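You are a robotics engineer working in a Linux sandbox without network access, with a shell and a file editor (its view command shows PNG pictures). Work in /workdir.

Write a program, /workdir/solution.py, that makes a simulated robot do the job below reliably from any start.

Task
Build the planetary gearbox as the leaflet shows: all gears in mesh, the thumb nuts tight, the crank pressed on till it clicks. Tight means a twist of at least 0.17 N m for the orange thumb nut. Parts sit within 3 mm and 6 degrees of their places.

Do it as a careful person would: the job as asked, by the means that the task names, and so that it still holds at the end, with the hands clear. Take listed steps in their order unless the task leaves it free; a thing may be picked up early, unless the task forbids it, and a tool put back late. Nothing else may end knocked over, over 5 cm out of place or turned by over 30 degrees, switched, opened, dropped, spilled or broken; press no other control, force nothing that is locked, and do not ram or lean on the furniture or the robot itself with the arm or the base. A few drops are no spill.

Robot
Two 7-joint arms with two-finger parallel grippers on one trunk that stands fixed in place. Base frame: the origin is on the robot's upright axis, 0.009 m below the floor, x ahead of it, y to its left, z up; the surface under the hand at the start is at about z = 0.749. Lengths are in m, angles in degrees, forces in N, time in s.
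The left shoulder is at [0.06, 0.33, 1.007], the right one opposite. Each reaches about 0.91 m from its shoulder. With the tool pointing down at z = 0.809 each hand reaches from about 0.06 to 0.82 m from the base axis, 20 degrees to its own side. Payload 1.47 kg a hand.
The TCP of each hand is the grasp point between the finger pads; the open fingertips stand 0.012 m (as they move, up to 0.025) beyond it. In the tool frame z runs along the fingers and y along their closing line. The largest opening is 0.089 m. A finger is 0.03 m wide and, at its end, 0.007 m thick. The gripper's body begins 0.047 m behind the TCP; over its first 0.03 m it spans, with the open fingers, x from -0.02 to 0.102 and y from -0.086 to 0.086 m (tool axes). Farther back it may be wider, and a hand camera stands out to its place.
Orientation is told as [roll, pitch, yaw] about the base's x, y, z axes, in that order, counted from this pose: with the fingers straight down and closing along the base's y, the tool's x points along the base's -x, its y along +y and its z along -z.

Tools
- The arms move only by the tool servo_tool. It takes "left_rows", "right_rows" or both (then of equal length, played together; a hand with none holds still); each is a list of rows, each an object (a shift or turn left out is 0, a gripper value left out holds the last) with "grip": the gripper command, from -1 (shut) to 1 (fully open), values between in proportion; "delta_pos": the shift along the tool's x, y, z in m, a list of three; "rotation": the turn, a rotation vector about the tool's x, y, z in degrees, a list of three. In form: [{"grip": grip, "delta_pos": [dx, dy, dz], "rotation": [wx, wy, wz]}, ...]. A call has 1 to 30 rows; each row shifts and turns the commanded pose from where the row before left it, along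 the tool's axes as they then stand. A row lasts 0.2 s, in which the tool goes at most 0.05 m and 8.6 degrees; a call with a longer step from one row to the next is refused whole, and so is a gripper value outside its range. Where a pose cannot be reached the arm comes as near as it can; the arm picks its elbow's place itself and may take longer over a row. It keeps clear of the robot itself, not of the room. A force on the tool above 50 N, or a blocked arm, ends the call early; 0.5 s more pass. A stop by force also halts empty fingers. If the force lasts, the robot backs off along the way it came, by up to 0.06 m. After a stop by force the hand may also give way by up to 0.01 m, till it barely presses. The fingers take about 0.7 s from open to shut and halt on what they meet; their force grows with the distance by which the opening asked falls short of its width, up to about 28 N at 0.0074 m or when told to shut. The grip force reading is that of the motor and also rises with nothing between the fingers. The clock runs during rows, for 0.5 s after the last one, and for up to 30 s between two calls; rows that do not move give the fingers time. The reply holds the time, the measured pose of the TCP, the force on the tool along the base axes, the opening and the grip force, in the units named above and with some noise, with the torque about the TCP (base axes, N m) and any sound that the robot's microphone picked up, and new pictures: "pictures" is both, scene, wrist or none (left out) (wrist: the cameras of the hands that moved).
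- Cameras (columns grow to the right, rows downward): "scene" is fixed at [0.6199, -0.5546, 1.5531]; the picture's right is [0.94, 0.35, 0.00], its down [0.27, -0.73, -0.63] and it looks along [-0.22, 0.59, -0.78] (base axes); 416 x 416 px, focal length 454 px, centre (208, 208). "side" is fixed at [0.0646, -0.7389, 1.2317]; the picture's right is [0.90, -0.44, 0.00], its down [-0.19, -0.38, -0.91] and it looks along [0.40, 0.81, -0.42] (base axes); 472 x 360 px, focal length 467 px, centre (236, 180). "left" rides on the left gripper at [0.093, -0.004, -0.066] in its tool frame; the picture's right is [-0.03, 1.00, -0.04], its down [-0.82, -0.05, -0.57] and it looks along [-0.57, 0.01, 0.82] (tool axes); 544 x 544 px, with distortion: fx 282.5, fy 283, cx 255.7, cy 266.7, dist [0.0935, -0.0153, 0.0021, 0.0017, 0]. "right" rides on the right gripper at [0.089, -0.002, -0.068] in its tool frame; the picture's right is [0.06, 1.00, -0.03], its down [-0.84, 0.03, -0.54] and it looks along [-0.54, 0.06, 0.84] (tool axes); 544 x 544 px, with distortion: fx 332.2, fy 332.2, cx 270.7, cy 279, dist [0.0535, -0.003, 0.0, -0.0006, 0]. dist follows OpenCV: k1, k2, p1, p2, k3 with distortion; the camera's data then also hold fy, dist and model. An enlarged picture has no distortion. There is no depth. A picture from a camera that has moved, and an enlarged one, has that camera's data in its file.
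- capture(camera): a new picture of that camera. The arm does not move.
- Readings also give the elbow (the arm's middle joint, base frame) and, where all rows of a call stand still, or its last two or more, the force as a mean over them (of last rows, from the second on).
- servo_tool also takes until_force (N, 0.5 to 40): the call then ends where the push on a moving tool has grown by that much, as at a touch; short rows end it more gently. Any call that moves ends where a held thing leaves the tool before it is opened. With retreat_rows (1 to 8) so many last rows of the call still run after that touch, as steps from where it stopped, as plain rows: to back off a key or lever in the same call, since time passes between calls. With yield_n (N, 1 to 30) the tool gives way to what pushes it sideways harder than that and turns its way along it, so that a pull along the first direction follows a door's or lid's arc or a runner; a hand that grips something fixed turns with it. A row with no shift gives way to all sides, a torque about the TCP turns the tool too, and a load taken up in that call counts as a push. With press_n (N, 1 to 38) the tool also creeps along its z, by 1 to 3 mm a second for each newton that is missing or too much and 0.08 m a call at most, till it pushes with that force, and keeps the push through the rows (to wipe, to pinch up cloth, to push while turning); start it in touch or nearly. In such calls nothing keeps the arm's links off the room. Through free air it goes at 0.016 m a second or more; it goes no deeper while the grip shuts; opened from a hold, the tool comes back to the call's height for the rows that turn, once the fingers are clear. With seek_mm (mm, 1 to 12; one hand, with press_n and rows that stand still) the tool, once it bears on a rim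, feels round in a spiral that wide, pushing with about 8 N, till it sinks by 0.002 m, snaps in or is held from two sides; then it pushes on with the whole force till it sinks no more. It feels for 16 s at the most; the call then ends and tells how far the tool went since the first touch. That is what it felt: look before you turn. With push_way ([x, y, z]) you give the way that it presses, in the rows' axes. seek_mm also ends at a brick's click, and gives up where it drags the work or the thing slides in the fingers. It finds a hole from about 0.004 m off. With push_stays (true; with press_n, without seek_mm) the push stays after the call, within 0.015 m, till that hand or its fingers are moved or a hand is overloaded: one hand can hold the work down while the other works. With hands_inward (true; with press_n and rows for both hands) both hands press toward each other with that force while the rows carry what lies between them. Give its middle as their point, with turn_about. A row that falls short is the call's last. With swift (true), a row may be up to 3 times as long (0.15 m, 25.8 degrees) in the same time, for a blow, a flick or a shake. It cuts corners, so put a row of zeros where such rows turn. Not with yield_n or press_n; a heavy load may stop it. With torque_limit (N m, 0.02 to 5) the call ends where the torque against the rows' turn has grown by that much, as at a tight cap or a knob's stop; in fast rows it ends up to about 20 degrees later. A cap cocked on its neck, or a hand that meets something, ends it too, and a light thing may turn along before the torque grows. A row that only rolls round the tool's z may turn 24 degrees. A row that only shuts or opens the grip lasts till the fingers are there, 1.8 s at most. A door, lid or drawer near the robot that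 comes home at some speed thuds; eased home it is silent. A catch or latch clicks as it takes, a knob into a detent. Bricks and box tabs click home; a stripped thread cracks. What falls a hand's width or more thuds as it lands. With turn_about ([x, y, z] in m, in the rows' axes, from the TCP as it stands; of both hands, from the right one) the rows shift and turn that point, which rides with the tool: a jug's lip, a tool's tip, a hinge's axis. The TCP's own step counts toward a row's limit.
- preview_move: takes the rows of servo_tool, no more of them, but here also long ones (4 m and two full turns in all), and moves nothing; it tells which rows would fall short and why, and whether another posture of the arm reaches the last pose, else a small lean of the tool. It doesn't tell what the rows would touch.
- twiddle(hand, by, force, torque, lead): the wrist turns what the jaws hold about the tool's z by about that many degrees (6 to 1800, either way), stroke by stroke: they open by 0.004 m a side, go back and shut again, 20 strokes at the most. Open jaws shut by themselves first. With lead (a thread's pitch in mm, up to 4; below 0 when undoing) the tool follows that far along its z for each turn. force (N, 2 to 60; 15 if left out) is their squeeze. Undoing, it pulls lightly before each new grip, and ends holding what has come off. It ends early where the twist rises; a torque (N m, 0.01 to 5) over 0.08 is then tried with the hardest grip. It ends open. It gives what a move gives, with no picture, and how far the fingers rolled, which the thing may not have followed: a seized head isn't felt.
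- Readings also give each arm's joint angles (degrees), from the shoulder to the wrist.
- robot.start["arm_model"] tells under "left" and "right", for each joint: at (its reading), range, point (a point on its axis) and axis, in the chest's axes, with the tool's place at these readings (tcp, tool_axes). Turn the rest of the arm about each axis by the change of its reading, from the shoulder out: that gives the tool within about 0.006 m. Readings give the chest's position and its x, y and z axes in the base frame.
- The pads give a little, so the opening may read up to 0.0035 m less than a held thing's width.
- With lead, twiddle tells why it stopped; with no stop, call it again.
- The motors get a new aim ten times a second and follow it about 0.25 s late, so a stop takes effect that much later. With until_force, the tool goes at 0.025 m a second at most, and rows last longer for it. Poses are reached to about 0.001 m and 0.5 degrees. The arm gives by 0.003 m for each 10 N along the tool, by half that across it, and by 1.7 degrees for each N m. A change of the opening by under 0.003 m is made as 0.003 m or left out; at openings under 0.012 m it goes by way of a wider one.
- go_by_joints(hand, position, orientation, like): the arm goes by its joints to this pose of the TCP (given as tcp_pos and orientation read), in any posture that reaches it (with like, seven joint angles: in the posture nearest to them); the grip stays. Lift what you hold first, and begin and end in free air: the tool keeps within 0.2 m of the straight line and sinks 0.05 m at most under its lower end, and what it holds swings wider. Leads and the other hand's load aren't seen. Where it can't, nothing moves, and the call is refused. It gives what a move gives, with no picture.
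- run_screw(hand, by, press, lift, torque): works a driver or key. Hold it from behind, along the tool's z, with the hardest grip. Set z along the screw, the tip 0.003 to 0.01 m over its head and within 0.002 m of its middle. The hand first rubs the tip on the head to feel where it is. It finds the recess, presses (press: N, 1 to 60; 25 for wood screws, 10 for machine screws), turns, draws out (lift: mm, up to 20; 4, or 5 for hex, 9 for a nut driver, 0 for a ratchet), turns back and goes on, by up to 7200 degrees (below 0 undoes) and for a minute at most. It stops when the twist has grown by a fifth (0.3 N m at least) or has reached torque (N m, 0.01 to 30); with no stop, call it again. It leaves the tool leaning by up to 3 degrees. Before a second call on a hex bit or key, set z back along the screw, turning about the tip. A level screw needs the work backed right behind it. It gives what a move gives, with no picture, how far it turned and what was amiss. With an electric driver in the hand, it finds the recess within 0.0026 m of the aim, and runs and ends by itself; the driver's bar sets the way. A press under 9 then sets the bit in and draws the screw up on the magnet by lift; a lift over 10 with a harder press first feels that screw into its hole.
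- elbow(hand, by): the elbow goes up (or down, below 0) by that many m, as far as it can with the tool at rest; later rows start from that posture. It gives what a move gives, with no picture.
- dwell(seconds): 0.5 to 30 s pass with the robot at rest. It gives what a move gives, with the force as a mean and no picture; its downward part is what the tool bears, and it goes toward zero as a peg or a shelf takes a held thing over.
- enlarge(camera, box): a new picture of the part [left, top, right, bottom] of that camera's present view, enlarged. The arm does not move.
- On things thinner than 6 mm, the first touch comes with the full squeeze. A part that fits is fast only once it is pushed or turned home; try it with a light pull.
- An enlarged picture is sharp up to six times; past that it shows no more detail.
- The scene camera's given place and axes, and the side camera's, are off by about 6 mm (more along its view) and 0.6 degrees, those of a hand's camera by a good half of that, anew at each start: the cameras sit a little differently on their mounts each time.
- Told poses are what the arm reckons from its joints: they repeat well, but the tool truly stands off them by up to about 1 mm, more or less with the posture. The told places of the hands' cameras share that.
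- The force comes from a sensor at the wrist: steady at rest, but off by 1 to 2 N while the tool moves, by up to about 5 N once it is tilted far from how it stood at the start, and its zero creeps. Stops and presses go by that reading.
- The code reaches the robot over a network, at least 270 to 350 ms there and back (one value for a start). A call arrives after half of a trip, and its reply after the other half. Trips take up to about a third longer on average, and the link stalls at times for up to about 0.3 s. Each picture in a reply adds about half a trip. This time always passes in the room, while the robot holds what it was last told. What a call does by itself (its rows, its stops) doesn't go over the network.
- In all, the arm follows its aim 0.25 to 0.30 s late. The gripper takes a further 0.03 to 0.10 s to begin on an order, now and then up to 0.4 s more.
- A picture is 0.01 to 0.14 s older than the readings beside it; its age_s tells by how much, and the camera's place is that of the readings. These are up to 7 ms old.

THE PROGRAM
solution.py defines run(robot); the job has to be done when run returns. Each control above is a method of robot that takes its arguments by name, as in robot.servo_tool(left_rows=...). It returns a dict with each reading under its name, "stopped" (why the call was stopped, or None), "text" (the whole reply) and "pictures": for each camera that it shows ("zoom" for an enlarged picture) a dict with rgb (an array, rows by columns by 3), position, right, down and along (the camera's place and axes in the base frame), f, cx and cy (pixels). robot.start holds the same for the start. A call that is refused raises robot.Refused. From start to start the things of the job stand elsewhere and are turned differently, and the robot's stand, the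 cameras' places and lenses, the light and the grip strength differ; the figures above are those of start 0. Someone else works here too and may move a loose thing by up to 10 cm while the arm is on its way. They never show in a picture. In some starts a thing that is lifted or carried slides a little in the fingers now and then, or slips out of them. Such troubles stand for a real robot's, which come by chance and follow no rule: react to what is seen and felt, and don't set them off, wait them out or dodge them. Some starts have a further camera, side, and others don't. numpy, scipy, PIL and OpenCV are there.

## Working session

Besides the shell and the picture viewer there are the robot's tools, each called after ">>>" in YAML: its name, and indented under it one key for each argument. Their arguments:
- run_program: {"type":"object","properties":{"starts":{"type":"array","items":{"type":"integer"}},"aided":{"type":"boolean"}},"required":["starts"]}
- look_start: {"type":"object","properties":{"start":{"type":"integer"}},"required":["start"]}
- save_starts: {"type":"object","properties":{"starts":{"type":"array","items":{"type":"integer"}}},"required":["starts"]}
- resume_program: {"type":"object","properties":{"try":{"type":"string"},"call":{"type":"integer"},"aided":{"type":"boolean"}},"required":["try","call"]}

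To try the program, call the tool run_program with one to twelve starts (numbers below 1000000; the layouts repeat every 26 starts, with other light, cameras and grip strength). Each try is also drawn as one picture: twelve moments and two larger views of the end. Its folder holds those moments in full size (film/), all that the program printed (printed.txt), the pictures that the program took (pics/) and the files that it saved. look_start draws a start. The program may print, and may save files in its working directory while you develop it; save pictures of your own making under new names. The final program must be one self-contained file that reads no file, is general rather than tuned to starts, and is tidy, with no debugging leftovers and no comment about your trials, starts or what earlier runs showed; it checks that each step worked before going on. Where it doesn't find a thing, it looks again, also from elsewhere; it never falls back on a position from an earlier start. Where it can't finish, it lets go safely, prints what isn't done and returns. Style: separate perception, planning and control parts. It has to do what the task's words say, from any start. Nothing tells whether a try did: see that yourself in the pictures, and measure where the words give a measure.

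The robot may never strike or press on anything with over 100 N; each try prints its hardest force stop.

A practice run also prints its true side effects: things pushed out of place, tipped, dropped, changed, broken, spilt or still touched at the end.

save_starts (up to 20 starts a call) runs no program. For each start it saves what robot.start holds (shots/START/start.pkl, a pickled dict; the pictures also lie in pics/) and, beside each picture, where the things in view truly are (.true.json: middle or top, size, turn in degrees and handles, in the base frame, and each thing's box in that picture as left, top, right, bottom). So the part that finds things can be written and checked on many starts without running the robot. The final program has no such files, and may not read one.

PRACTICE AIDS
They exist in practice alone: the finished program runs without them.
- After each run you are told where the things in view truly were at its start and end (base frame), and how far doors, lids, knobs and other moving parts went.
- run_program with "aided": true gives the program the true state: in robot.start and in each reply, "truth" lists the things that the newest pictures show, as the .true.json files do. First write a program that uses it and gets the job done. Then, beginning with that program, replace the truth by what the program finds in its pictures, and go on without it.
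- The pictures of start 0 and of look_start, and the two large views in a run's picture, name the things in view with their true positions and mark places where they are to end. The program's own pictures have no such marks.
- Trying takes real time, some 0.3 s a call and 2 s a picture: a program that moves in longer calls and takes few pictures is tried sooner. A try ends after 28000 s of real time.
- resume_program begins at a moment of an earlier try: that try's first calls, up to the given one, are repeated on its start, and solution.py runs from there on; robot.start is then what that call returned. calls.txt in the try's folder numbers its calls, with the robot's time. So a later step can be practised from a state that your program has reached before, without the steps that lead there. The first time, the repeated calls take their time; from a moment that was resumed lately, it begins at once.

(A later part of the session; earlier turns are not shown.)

View /workdir/v/sc0.png

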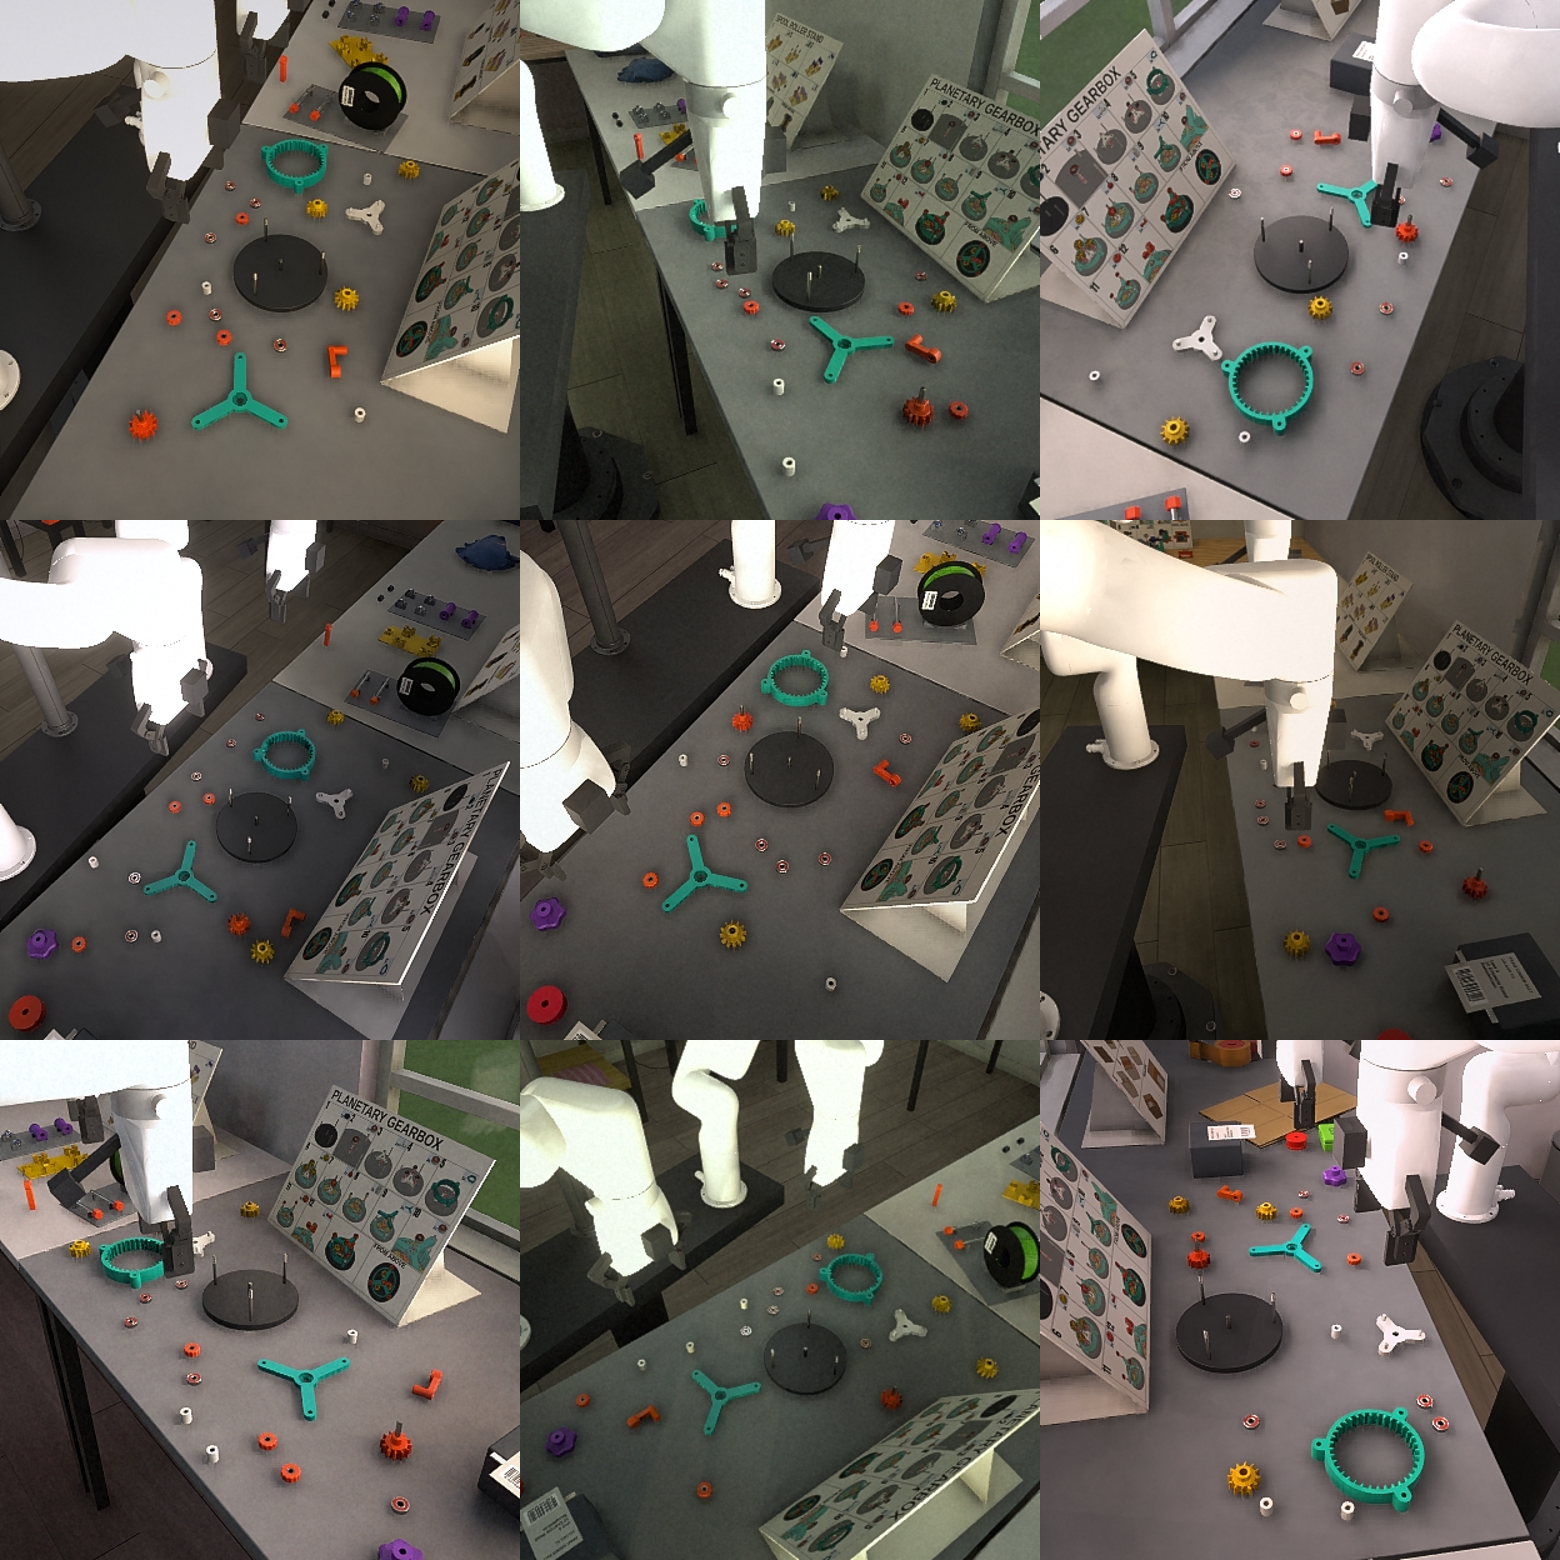

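```bash
cd /workdir && cat > solution.py <<'EOF'
import numpy as np
from PIL import Image
def run(robot):
    def z(cam, box, name, rot=False):
        r = robot.enlarge(camera=cam, box=box)
        p = r['pictures']['zoom']
        print(name, r['text'], {k:(v if k!='rgb' else v.shape) for k,v in p.items()}, r.keys())
        im = p['rgb'][::-1, ::-1] if rot else p['rgb']
        Image.fromarray(im).save(name+'.png')
    z('left',[110,300,380,530],'leaf',True)
    z('left',[250,410,370,500],'leaf1',True)
    z('left',[140,410,260,500],'leaf2',True)
    z('left',[245,310,355,420],'leaf3',True)
    z('left',[140,310,255,420],'leaf4',True)
    print(robot.start.get('truth'))
EOF
python3 -c "
import json,numpy as np
for i in range(40):
    d=json.load(open(f'shots/{i}/pics/000_scene.true.json'))
    print(i,' '.join(t['name'].split()[-2][:3]+t['name'].split()[-1][0]+'(%.2f,%.2f)'%tuple(t['centre'][:2]) for t in d['things']), d['things'][0]['yaw'], d['things'][0]['foot_top_z'])
"
```

```text
0 geab(0.43,0.04) redb(0.48,-0.10) redb(0.36,-0.09) redb(0.28,0.07) redb(0.33,0.19) redb(0.26,0.21) plac(0.55,0.22) ring(0.37,0.31) plag(0.56,0.02) plag(0.59,0.38) plag(0.45,0.21) sung(0.34,-0.30) thrb(0.47,-0.22) whis(0.52,0.33) whis(0.63,-0.17) whis(0.32,-0.04) -78.0 [0.749, 0.824]
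1 geab(0.60,-0.12) redb(0.43,-0.04) redb(0.47,-0.13) redb(0.79,-0.15) redb(0.50,-0.27) redb(0.43,-0.09) plac(0.72,0.06) ring(0.46,0.12) plag(0.72,0.19) plag(0.80,-0.23) plag(0.58,0.06) sung(0.65,-0.44) thrb(0.61,-0.29) whis(0.62,0.15) whis(0.46,-0.48) whis(0.48,-0.36) -91.0 [0.741, 0.816]
2 geab(0.57,0.06) redb(0.41,0.14) redb(0.43,0.26) redb(0.42,-0.11) redb(0.73,-0.05) redb(0.34,-0.18) plac(0.68,0.26) ring(0.56,0.32) plag(0.51,0.17) plag(0.42,-0.21) plag(0.67,0.42) sung(0.40,-0.03) thrb(0.52,-0.10) whis(0.82,0.37) whis(0.39,0.03) whis(0.57,0.41) -94.0 [0.734, 0.809]
3 geab(0.47,-0.03) redb(0.33,-0.25) redb(0.30,0.15) redb(0.29,0.02) redb(0.32,0.26) redb(0.40,-0.34) plac(0.60,0.12) ring(0.44,0.18) plag(0.73,0.25) plag(0.49,0.34) plag(0.61,-0.25) sung(0.55,-0.23) thrb(0.43,-0.20) whis(0.24,-0.26) whis(0.65,0.26) whis(0.44,-0.32) 79.0 [0.746, 0.821]
4 geab(0.42,-0.07) redb(0.57,0.12) redb(0.47,-0.23) redb(0.31,-0.12) redb(0.58,-0.19) redb(0.53,-0.24) plac(0.48,0.11) ring(0.32,0.13) plag(0.53,-0.38) plag(0.46,0.22) plag(0.66,0.23) sung(0.28,-0.02) thrb(0.44,-0.32) whis(0.35,0.26) whis(0.69,-0.36) whis(0.25,-0.17) -101.0 [0.743, 0.818]
5 geab(0.57,0.20) redb(0.35,0.38) redb(0.41,0.21) redb(0.37,0.14) redb(0.41,0.02) redb(0.38,0.09) plac(0.63,0.38) ring(0.46,0.44) plag(0.44,-0.20) plag(0.74,0.55) plag(0.54,0.56) sung(0.74,-0.10) thrb(0.58,0.02) whis(0.34,0.45) whis(0.37,0.28) whis(0.43,0.14) -73.0 [0.735, 0.81]
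6 geab(0.66,0.03) redb(0.45,0.04) redb(0.51,-0.13) redb(0.49,0.10) redb(0.66,-0.44) redb(0.56,0.12) plac(0.62,0.25) ring(0.52,0.22) plag(0.42,0.31) plag(0.58,0.34) plag(0.78,0.33) sung(0.71,-0.36) thrb(0.68,-0.19) whis(0.48,-0.28) whis(0.77,-0.14) whis(0.47,-0.20) -81.0 [0.744, 0.819]
7 geab(0.58,0.07) redb(0.65,0.18) redb(0.42,0.16) redb(0.44,0.03) redb(0.41,0.30) redb(0.45,0.11) plac(0.69,0.26) ring(0.53,0.30) plag(0.42,0.37) plag(0.71,0.37) plag(0.86,0.29) sung(0.77,0.10) thrb(0.53,-0.13) whis(0.39,-0.08) whis(0.35,-0.17) whis(0.39,0.08) -85.0 [0.748, 0.823]
8 geab(0.60,-0.06) redb(0.35,0.18) redb(0.35,0.14) redb(0.33,-0.33) redb(0.60,0.12) redb(0.38,-0.43) plac(0.35,0.01) ring(0.46,0.20) plag(0.62,0.20) plag(0.64,-0.44) plag(0.47,-0.38) sung(0.62,-0.25) thrb(0.47,-0.26) whis(0.44,-0.02) whis(0.60,0.24) whis(0.51,0.27) 87.0 [0.748, 0.823]
9 geab(0.56,-0.02) redb(0.64,0.27) redb(0.44,-0.00) redb(0.45,-0.19) redb(0.75,-0.17) redb(0.68,-0.02) plac(0.54,0.22) ring(0.39,0.20) plag(0.67,0.32) plag(0.43,-0.38) plag(0.73,0.05) sung(0.85,-0.22) thrb(0.58,-0.25) whis(0.54,-0.35) whis(0.60,-0.39) whis(0.74,-0.25) -74.0 [0.74, 0.815]
10 geab(0.68,0.14) redb(0.73,0.31) redb(0.46,0.20) redb(0.42,0.11) redb(0.61,-0.20) redb(0.82,0.03) plac(0.65,0.34) ring(0.45,0.38) plag(0.52,0.18) plag(0.57,0.45) plag(0.78,0.42) sung(0.56,0.06) thrb(0.70,-0.07) whis(0.50,0.00) whis(0.86,-0.18) whis(0.77,-0.18) -61.0 [0.733, 0.808]
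11 geab(0.51,-0.18) redb(0.34,-0.09) redb(0.64,-0.07) redb(0.31,-0.39) redb(0.60,-0.42) redb(0.65,-0.21) plac(0.59,-0.04) ring(0.43,0.03) plag(0.48,0.15) plag(0.29,-0.53) plag(0.31,-0.60) sung(0.31,-0.24) thrb(0.42,-0.47) whis(0.66,0.12) whis(0.63,-0.52) whis(0.79,-0.11) -93.0 [0.747, 0.822]
12 geab(0.61,-0.00) redb(0.48,0.27) redb(0.49,0.00) redb(0.43,0.01) redb(0.36,-0.27) redb(0.76,-0.16) plac(0.70,0.13) ring(0.59,0.21) plag(0.72,0.26) plag(0.74,-0.07) plag(0.86,0.18) sung(0.71,-0.13) thrb(0.52,-0.26) whis(0.47,0.12) whis(0.60,-0.14) whis(0.42,-0.22) -110.0 [0.748, 0.823]
13 geab(0.56,0.03) redb(0.52,0.22) redb(0.47,0.24) redb(0.42,0.21) redb(0.44,0.05) redb(0.43,0.15) plac(0.70,0.30) ring(0.44,0.37) plag(0.62,0.33) plag(0.89,-0.19) plag(0.65,0.21) sung(0.71,-0.30) thrb(0.64,-0.12) whis(0.51,-0.17) whis(0.67,0.05) whis(0.72,0.44) -91.0 [0.737, 0.812]
14 geab(0.55,-0.03) redb(0.44,-0.19) redb(0.43,0.09) redb(0.48,0.14) redb(0.34,0.07) redb(0.35,-0.19) plac(0.60,0.18) ring(0.42,0.24) plag(0.60,0.33) plag(0.30,0.15) plag(0.71,-0.20) sung(0.58,-0.40) thrb(0.55,-0.23) whis(0.39,-0.12) whis(0.53,0.29) whis(0.38,-0.03) -102.0 [0.746, 0.821]
15 geab(0.49,-0.02) redb(0.32,-0.25) redb(0.38,0.17) redb(0.34,0.19) redb(0.63,-0.20) redb(0.34,-0.35) plac(0.63,0.13) ring(0.44,0.28) plag(0.67,0.26) plag(0.67,-0.00) plag(0.54,0.27) sung(0.64,-0.34) thrb(0.51,-0.28) whis(0.32,0.03) whis(0.60,-0.25) whis(0.32,-0.17) -109.0 [0.74, 0.815]
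16 geab(0.76,0.14) redb(0.64,0.19) redb(0.60,0.05) redb(0.94,0.12) redb(0.60,0.09) redb(0.93,0.03) plac(0.93,0.26) ring(0.71,0.39) plag(0.65,-0.15) plag(0.91,0.50) plag(1.04,0.42) sung(0.64,-0.09) thrb(0.75,-0.05) whis(0.88,0.43) whis(0.59,-0.08) whis(0.73,-0.22) -94.0 [0.735, 0.81]
17 geab(0.47,0.07) redb(0.47,0.21) redb(0.60,0.17) redb(0.30,-0.03) redb(0.41,-0.25) redb(0.31,0.07) plac(0.67,0.39) ring(0.32,0.39) plag(0.36,0.28) plag(0.58,0.34) plag(0.58,0.24) sung(0.70,-0.24) thrb(0.47,-0.12) whis(0.36,-0.18) whis(0.32,0.15) whis(0.28,-0.24) -87.0 [0.736, 0.811]
18 geab(0.43,0.05) redb(0.60,0.05) redb(0.30,-0.06) redb(0.30,0.01) redb(0.38,-0.13) redb(0.34,-0.36) plac(0.66,0.12) ring(0.43,0.24) plag(0.68,0.23) plag(0.30,0.33) plag(0.65,-0.20) sung(0.68,-0.10) thrb(0.53,-0.14) whis(0.51,-0.32) whis(0.33,-0.31) whis(0.35,-0.11) -175.0 [0.743, 0.818]
19 geab(0.50,0.02) redb(0.48,0.23) redb(0.29,-0.01) redb(0.39,-0.14) redb(0.34,-0.11) redb(0.61,-0.24) plac(0.59,0.17) ring(0.38,0.29) plag(0.49,0.33) plag(0.58,0.26) plag(0.71,0.35) sung(0.59,-0.16) thrb(0.49,-0.17) whis(0.51,-0.35) whis(0.32,0.08) whis(0.63,0.02) 174.0 [0.745, 0.82]
20 geab(0.57,0.04) redb(0.61,0.37) redb(0.48,0.10) redb(0.73,-0.07) redb(0.37,-0.14) redb(0.34,-0.05) plac(0.77,0.14) ring(0.51,0.24) plag(0.75,0.28) plag(0.88,0.23) plag(0.68,0.32) sung(0.54,-0.36) thrb(0.49,-0.16) whis(0.39,-0.23) whis(0.29,-0.20) whis(0.37,-0.09) -98.0 [0.745, 0.82]
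21 geab(0.64,0.20) redb(0.66,0.39) redb(0.56,0.35) redb(0.50,0.11) redb(0.42,-0.01) redb(0.49,-0.18) plac(0.75,0.32) ring(0.55,0.45) plag(0.67,-0.22) plag(0.79,0.19) plag(0.72,0.00) sung(0.76,0.09) thrb(0.56,0.01) whis(0.68,0.46) whis(0.47,0.20) whis(0.77,0.49) -97.0 [0.742, 0.817]
22 geab(0.55,0.06) redb(0.38,0.11) redb(0.45,0.35) redb(0.47,-0.08) redb(0.36,-0.35) redb(0.37,0.04) plac(0.60,0.21) ring(0.47,0.24) plag(0.60,0.30) plag(0.66,-0.07) plag(0.66,0.30) sung(0.71,-0.15) thrb(0.58,-0.21) whis(0.33,0.17) whis(0.60,0.37) whis(0.40,-0.09) -99.0 [0.748, 0.823]
23 geab(0.55,0.15) redb(0.51,0.03) redb(0.40,0.14) redb(0.41,-0.01) redb(0.68,-0.08) redb(0.40,0.24) plac(0.64,0.35) ring(0.50,0.39) plag(0.68,-0.16) plag(0.46,0.04) plag(0.63,0.46) sung(0.78,-0.08) thrb(0.55,-0.07) whis(0.74,-0.18) whis(0.45,0.48) whis(0.68,0.26) -105.0 [0.741, 0.816]
24 geab(0.50,0.05) redb(0.36,-0.00) redb(0.62,-0.09) redb(0.27,-0.30) redb(0.34,0.11) redb(0.32,-0.32) plac(0.62,0.23) ring(0.38,0.29) plag(0.65,0.04) plag(0.58,0.33) plag(0.69,0.35) sung(0.53,-0.34) thrb(0.46,-0.21) whis(0.34,-0.06) whis(0.59,-0.15) whis(0.34,0.07) -92.0 [0.734, 0.809]
25 geab(0.55,-0.04) redb(0.33,0.05) redb(0.48,0.08) redb(0.41,-0.08) redb(0.41,-0.38) redb(0.72,-0.06) plac(0.62,0.12) ring(0.46,0.17) plag(0.61,0.29) plag(0.43,0.05) plag(0.49,-0.42) sung(0.72,-0.00) thrb(0.56,-0.28) whis(0.37,-0.09) whis(0.41,-0.23) whis(0.38,-0.33) -92.0 [0.737, 0.812]
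26 geab(0.43,0.04) redb(0.48,-0.10) redb(0.36,-0.09) redb(0.28,0.07) redb(0.33,0.19) redb(0.26,0.21) plac(0.55,0.22) ring(0.37,0.31) plag(0.56,0.02) plag(0.59,0.38) plag(0.45,0.21) sung(0.34,-0.30) thrb(0.47,-0.22) whis(0.52,0.33) whis(0.63,-0.17) whis(0.32,-0.04) -78.0 [0.733, 0.808]
27 geab(0.60,-0.12) redb(0.43,-0.04) redb(0.47,-0.13) redb(0.79,-0.15) redb(0.50,-0.27) redb(0.43,-0.09) plac(0.72,0.06) ring(0.46,0.12) plag(0.72,0.19) plag(0.80,-0.23) plag(0.58,0.06) sung(0.65,-0.44) thrb(0.61,-0.29) whis(0.62,0.15) whis(0.46,-0.48) whis(0.48,-0.36) -91.0 [0.732, 0.807]
28 geab(0.57,0.06) redb(0.41,0.14) redb(0.43,0.26) redb(0.42,-0.11) redb(0.73,-0.05) redb(0.34,-0.18) plac(0.68,0.26) ring(0.56,0.32) plag(0.51,0.17) plag(0.42,-0.21) plag(0.67,0.42) sung(0.40,-0.03) thrb(0.52,-0.10) whis(0.82,0.37) whis(0.39,0.03) whis(0.57,0.41) -94.0 [0.742, 0.817]
29 geab(0.47,-0.03) redb(0.33,-0.25) redb(0.30,0.15) redb(0.29,0.02) redb(0.32,0.26) redb(0.40,-0.34) plac(0.60,0.12) ring(0.44,0.18) plag(0.73,0.25) plag(0.49,0.34) plag(0.61,-0.25) sung(0.55,-0.23) thrb(0.43,-0.20) whis(0.24,-0.26) whis(0.65,0.26) whis(0.44,-0.32) 79.0 [0.734, 0.809]
30 geab(0.42,-0.07) redb(0.57,0.12) redb(0.47,-0.23) redb(0.31,-0.12) redb(0.58,-0.19) redb(0.53,-0.24) plac(0.48,0.11) ring(0.32,0.13) plag(0.53,-0.38) plag(0.46,0.22) plag(0.66,0.23) sung(0.28,-0.02) thrb(0.44,-0.32) whis(0.35,0.26) whis(0.69,-0.36) whis(0.25,-0.17) -101.0 [0.73, 0.805]
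31 geab(0.57,0.20) redb(0.35,0.38) redb(0.41,0.21) redb(0.37,0.14) redb(0.41,0.02) redb(0.38,0.09) plac(0.63,0.38) ring(0.46,0.44) plag(0.44,-0.20) plag(0.74,0.55) plag(0.54,0.56) sung(0.74,-0.10) thrb(0.58,0.02) whis(0.34,0.45) whis(0.37,0.28) whis(0.43,0.14) -73.0 [0.742, 0.817]
32 geab(0.57,0.16) redb(0.37,0.18) redb(0.42,0.00) redb(0.41,0.24) redb(0.58,-0.31) redb(0.48,0.25) plac(0.54,0.38) ring(0.43,0.36) plag(0.33,0.44) plag(0.50,0.47) plag(0.70,0.46) sung(0.62,-0.23) thrb(0.59,-0.06) whis(0.40,-0.15) whis(0.68,-0.01) whis(0.39,-0.07) -81.0 [0.744, 0.819]
33 geab(0.78,0.03) redb(0.85,0.14) redb(0.62,0.12) redb(0.64,-0.00) redb(0.61,0.27) redb(0.64,0.08) plac(0.88,0.23) ring(0.73,0.27) plag(0.61,0.34) plag(0.91,0.34) plag(1.06,0.26) sung(0.96,0.07) thrb(0.72,-0.16) whis(0.59,-0.11) whis(0.55,-0.20) whis(0.59,0.05) -85.0 [0.741, 0.816]
34 geab(0.60,-0.06) redb(0.35,0.18) redb(0.35,0.14) redb(0.33,-0.33) redb(0.60,0.12) redb(0.38,-0.43) plac(0.35,0.01) ring(0.46,0.20) plag(0.62,0.20) plag(0.64,-0.44) plag(0.47,-0.38) sung(0.62,-0.25) thrb(0.47,-0.26) whis(0.44,-0.02) whis(0.60,0.24) whis(0.51,0.27) 87.0 [0.747, 0.822]
35 geab(0.52,-0.08) redb(0.59,0.21) redb(0.40,-0.06) redb(0.41,-0.25) redb(0.71,-0.23) redb(0.64,-0.08) plac(0.49,0.16) ring(0.34,0.14) plag(0.62,0.27) plag(0.39,-0.43) plag(0.69,-0.01) sung(0.81,-0.28) thrb(0.54,-0.31) whis(0.50,-0.41) whis(0.55,-0.45) whis(0.70,-0.31) -74.0 [0.75, 0.825]
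36 geab(0.68,0.14) redb(0.73,0.31) redb(0.46,0.20) redb(0.42,0.11) redb(0.61,-0.20) redb(0.82,0.03) plac(0.65,0.34) ring(0.45,0.38) plag(0.52,0.18) plag(0.57,0.45) plag(0.78,0.42) sung(0.56,0.06) thrb(0.70,-0.07) whis(0.50,0.00) whis(0.86,-0.18) whis(0.77,-0.18) -61.0 [0.742, 0.817]
37 geab(0.51,-0.18) redb(0.34,-0.09) redb(0.64,-0.07) redb(0.31,-0.39) redb(0.60,-0.42) redb(0.65,-0.21) plac(0.59,-0.04) ring(0.43,0.03) plag(0.48,0.15) plag(0.29,-0.53) plag(0.31,-0.60) sung(0.31,-0.24) thrb(0.42,-0.47) whis(0.66,0.12) whis(0.63,-0.52) whis(0.79,-0.11) -93.0 [0.732, 0.807]
38 geab(0.58,0.06) redb(0.45,0.33) redb(0.46,0.06) redb(0.39,0.07) redb(0.32,-0.20) redb(0.72,-0.10) plac(0.67,0.19) ring(0.55,0.27) plag(0.69,0.32) plag(0.70,-0.01) plag(0.82,0.24) sung(0.68,-0.07) thrb(0.48,-0.19) whis(0.43,0.18) whis(0.56,-0.08) whis(0.38,-0.16) -110.0 [0.74, 0.815]
39 geab(0.56,0.03) redb(0.52,0.22) redb(0.47,0.24) redb(0.42,0.21) redb(0.44,0.05) redb(0.43,0.15) plac(0.70,0.30) ring(0.44,0.37) plag(0.62,0.33) plag(0.89,-0.19) plag(0.65,0.21) sung(0.71,-0.30) thrb(0.64,-0.12) whis(0.51,-0.17) whis(0.67,0.05) whis(0.72,0.44) -91.0 [0.736, 0.811]
```

>>> run_program:
  starts: [0]
  aided: true

```text
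start 0: the program ran to its end; ended at 3 s after 5 calls; force stops 0; side effects: none; picture: runs/003_start0/film.png
truly, at the start (base frame, m): gearbox base middle [0.431, 0.039, 0.787], turned -78.0 degrees; red bearing middle [0.481, -0.103, 0.753], turned 104.0 degrees; red bearing middle [0.359, -0.085, 0.753], turned 155.0 degrees; red bearing middle [0.281, 0.07, 0.753], turned 145.0 degrees; red bearing middle [0.327, 0.186, 0.753], turned -36.0 degrees; red bearing middle [0.261, 0.213, 0.753], turned 35.0 degrees; planet carrier middle [0.552, 0.223, 0.758], turned -50.0 degrees; ring gear middle [0.371, 0.31, 0.761], turned -157.0 degrees; planet gear middle [0.557, 0.023, 0.762], turned 29.0 degrees; planet gear middle [0.593, 0.384, 0.762], turned -69.0 degrees; planet gear middle [0.446, 0.21, 0.762], turned 35.0 degrees; sun gear middle [0.339, -0.303, 0.777], turned 14.0 degrees; three-armed bridge middle [0.473, -0.217, 0.754], turned -99.0 degrees; white spacer middle [0.518, 0.326, 0.758], turned 168.0 degrees; white spacer middle [0.631, -0.175, 0.758], turned -167.0 degrees; white spacer middle [0.324, -0.042, 0.758], turned 93.0 degrees
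truly, at the end (base frame, m): gearbox base middle [0.431, 0.039, 0.787], turned -78.0 degrees; red bearing middle [0.481, -0.103, 0.753], turned 104.0 degrees; red bearing middle [0.359, -0.085, 0.753], turned 155.0 degrees; red bearing middle [0.281, 0.07, 0.753], turned 145.0 degrees; red bearing middle [0.327, 0.186, 0.753], turned -36.0 degrees; red bearing middle [0.261, 0.213, 0.753], turned 35.0 degrees; planet carrier middle [0.552, 0.223, 0.758], turned -50.0 degrees; ring gear middle [0.371, 0.31, 0.761], turned -157.0 degrees; planet gear middle [0.557, 0.023, 0.762], turned 29.0 degrees; planet gear middle [0.593, 0.384, 0.762], turned -69.0 degrees; planet gear middle [0.446, 0.21, 0.762], turned 35.0 degrees; sun gear middle [0.339, -0.303, 0.777], turned 14.0 degrees; three-armed bridge middle [0.473, -0.217, 0.754], turned -99.0 degrees; white spacer middle [0.518, 0.326, 0.758], turned 168.0 degrees; white spacer middle [0.631, -0.175, 0.758], turned -167.0 degrees; white spacer middle [0.324, -0.042, 0.758], turned 93.0 degrees
223]), 'f': 1357.5, 'cx': 547.3, 'cy': -187.6, 'age_s': 0.025, 'rgb': (544, 544, 3)} dict_keys(['stopped', 'text', '4.81 times; it has an f, cx and cy of its own', 'truth', 'pictures'])
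[{'name': 'gearbox base', 'centre': [0.431, 0.039, 0.787], 'size': [0.168, 0.168, 0.075], 'yaw': -78.0, 'tilt': 0, 'foot_top_z': [0.749, 0.824]}, {'name': 'red bearing', 'centre': [0.481, -0.103, 0.753], 'size': [0.022, 0.022, 0.007], 'yaw': 104.0, 'tilt': 0, 'foot_top_z': [0.749, 0.756]}, {'name': 'red bearing', 'centre': [0.359, -0.085, 0.753], 'size': [0.022, 0.022, 0.007], 'yaw': 155.0, 'tilt': 0, 'foot_top_z': [0.749, 0.756]}, {'name': 'red bearing', 'centre': [0.281, 0.07, 0.753], 'size': [0.022, 0.022, 0.007], 'yaw': 145.0, 'tilt': 0, 'foot_top_z': [0.749, 0.756]}, {'name': 'red bearing', 'centre': [0.327, 0.186, 0.753], 'size': [0.022, 0.022, 0.007], 'yaw': -36.0, 'tilt': 0, 'foot_top_z': [0.749, 0.756]}, {'name': 'red bearing', 'centre': [0.261, 0.213, 0.753], 'size': [0.022, 0.022, 0.007], 'yaw': 35.0, 'tilt': 0, 'foot_top_z': [0.749, 0.756]}, {'name': 'planet carrier', 'centre': [0.552, 0.223, 0.758], 'size': [0.074, 0.082, 0.018], 'yaw': -50.0, 'tilt': 0, 'foot_top_z': [0.749, 0.768]}, {'name': 'ring gear', 'centre': [0.371, 0.31, 0.761], 'size': [0.141, 0.143, 0.024], 'yaw': -157.0, 'tilt': 0, 'foot_top_z': [0.749, 0.773]}, {'name': 'planet gear', 'centre': [0.557, 0.023, 0.762], 'size': [0.041, 0.041, 0.025], 'yaw': 29.0, 'tilt': 0, 'foot_top_z': [0.749, 0.774]}, {'name': 'planet gear', 'centre': [0.593, 0.384, 0.762], 'size': [0.041, 0.041, 0.025], 'yaw': -69.0, 'tilt': 0, 'foot_top_z': [0.749, 0.774]}, {'name': 'planet gear', 'centre': [0.446, 0.21, 0.762], 'size': [0.041, 0.041, 0.025], 'yaw': 35.0, 'tilt': 0, 'foot_top_z': [0.749, 0.774]}, {'name': 'sun gear', 'centre': [0.339, -0.303, 0.777], 'size': [0.041, 0.041, 0.056], 'yaw': 14.0, 'tilt': 0, 'foot_top_z': [0.749, 0.805]}, {'name': 'three-armed bridge', 'centre': [0.473, -0.217, 0.754], 'size': [0.141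, 0.125, 0.009], 'yaw': -99.0, 'tilt': 0, 'foot_top_z': [0.749, 0.758]}, {'name': 'white spacer', 'centre': [0.518, 0.326, 0.758], 'size': [0.015, 0.015, 0.018], 'yaw': 168.0, 'tilt': 0, 'foot_top_z': [0.749, 0.767]}, {'name': 'white spacer', 'centre': [0.631, -0.175, 0.758], 'size': [0.015, 0.015, 0.018], 'yaw': -167.0, 'tilt': 0, 'foot_top_z': [0.749, 0.767]}, {'name': 'white spacer', 'centre': [0.324, -0.042, 0.758], 'size': [0.015, 0.015, 0.018], 'yaw': 93.0, 'tilt': 0, 'foot_top_z': [0.749, 0.767]}]
```

```bash
cd /workdir && ls -R runs/003_start0; head -c 1500 runs/003_start0/printed.txt; cat runs/003_start0/calls.txt; python3 -c "
from PIL import Image
import numpy as np
ims=[np.array(Image.open(f'runs/003_start0/leaf{i}.png').convert('RGB').resize((816,816),Image.BICUBIC)) for i in range(1,5)]
Image.fromarray(np.vstack([np.hstack(ims[:2]),np.hstack(ims[2:])])).save('v/leaf.png')
"
```

```text
runs/003_start0:
calls.txt
film
film.png
leaf.png
leaf1.png
leaf2.png
leaf3.png
leaf4.png
pics
printed.txt
solution.py

runs/003_start0/film:
00_0s.png
01_0s.png
02_0s.png
03_0s.png
04_0s.png
05_0s.png
06_3s.png
07_3s.png
08_3s.png
09_3s.png
10_3s.png
11_3s.png

runs/003_start0/pics:
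000_left.json
000_left.png
000_right.json
000_right.png
000_scene.json
000_scene.png
000_side.json
000_side.png
001_zoom.json
001_zoom.png
002_zoom.json
002_zoom.png
003_zoom.json
003_zoom.png
004_zoom.json
004_zoom.png
005_zoom.json
005_zoom.png
leaf 2.06 times; it has an f, cx and cy of its own {'position': array([0.27  , 0.1414, 1.1733]), 'right': array([0.0284, 0.9989, 0.0374]), 'down': array([ 0.8219, -0.0447,  0.5679]), 'along': array([ 0.569 ,  0.0146, -0.8223]), 'f': 581.4, 'cx': 293.3, 'cy': -11.2, 'age_s': 0.024, 'rgb': (544, 544, 3)} dict_keys(['stopped', 'text', '2.06 times; it has an f, cx and cy of its own', 'truth', 'pictures'])
leaf1 4.70 times; it has an f, cx and cy of its own {'position': array([0.2701, 0.1414, 1.1733]), 'right': array([0.0285, 0.9989, 0.0372]), 'down': array([ 0.8219, -0.0446,  0.5679]), 'along': array([ 0.569 ,  0.0144, -0.8223]), 'f': 1327.7, 'cx': 26.8, 'cy': -569.9, 'age_s': 0.025, 'rgb': (544, 544, 3)} dict_keys(['stopped', 'text', '4.70 times; it has an f, cx and cy of its own', 'truth', 'pictures'])
leaf2 4.69 times; it has an f, cx and cy of its own {'position': array([0.2701, 0.1414, 1.1733]), 'right': array([0.0285, 0.9989, 0.0372]), 'down': array([ 0.8219, -0.0447,  0.5679]), 'along': array([ 0.569 ,  0.0144, -0.8223]), 'f': 1325.0, 'cx': 524.9, 'cy': -568.7, 'age_s': 0.036, 'rgb': (544, 544, 3)} dict_keys(['stopped', 'text', '4.69 times; it has an f, cx and cy of its own', 'truth', 'pictures'])
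leaf3 5.01 times; it has an f, cx and cy of its own {'position': array([0.2701, 0.1414, 1.1733]), 'right': array([0.0285, 0.9989, 0.0372]), 'down': array([ 0.8219, -0.0447,  0.5679]), 'along': array([ 0.569 ,  0.0144, -0.8223]), 'f': 1416.0, 'cx': 53.6, 'cy': -207.7, 'age_s': 0.01 0.2 s enlarge
2 1.0 s enlarge
3 1.7 s enlarge
4 2.4 s enlarge
5 3.1 s enlarge
```

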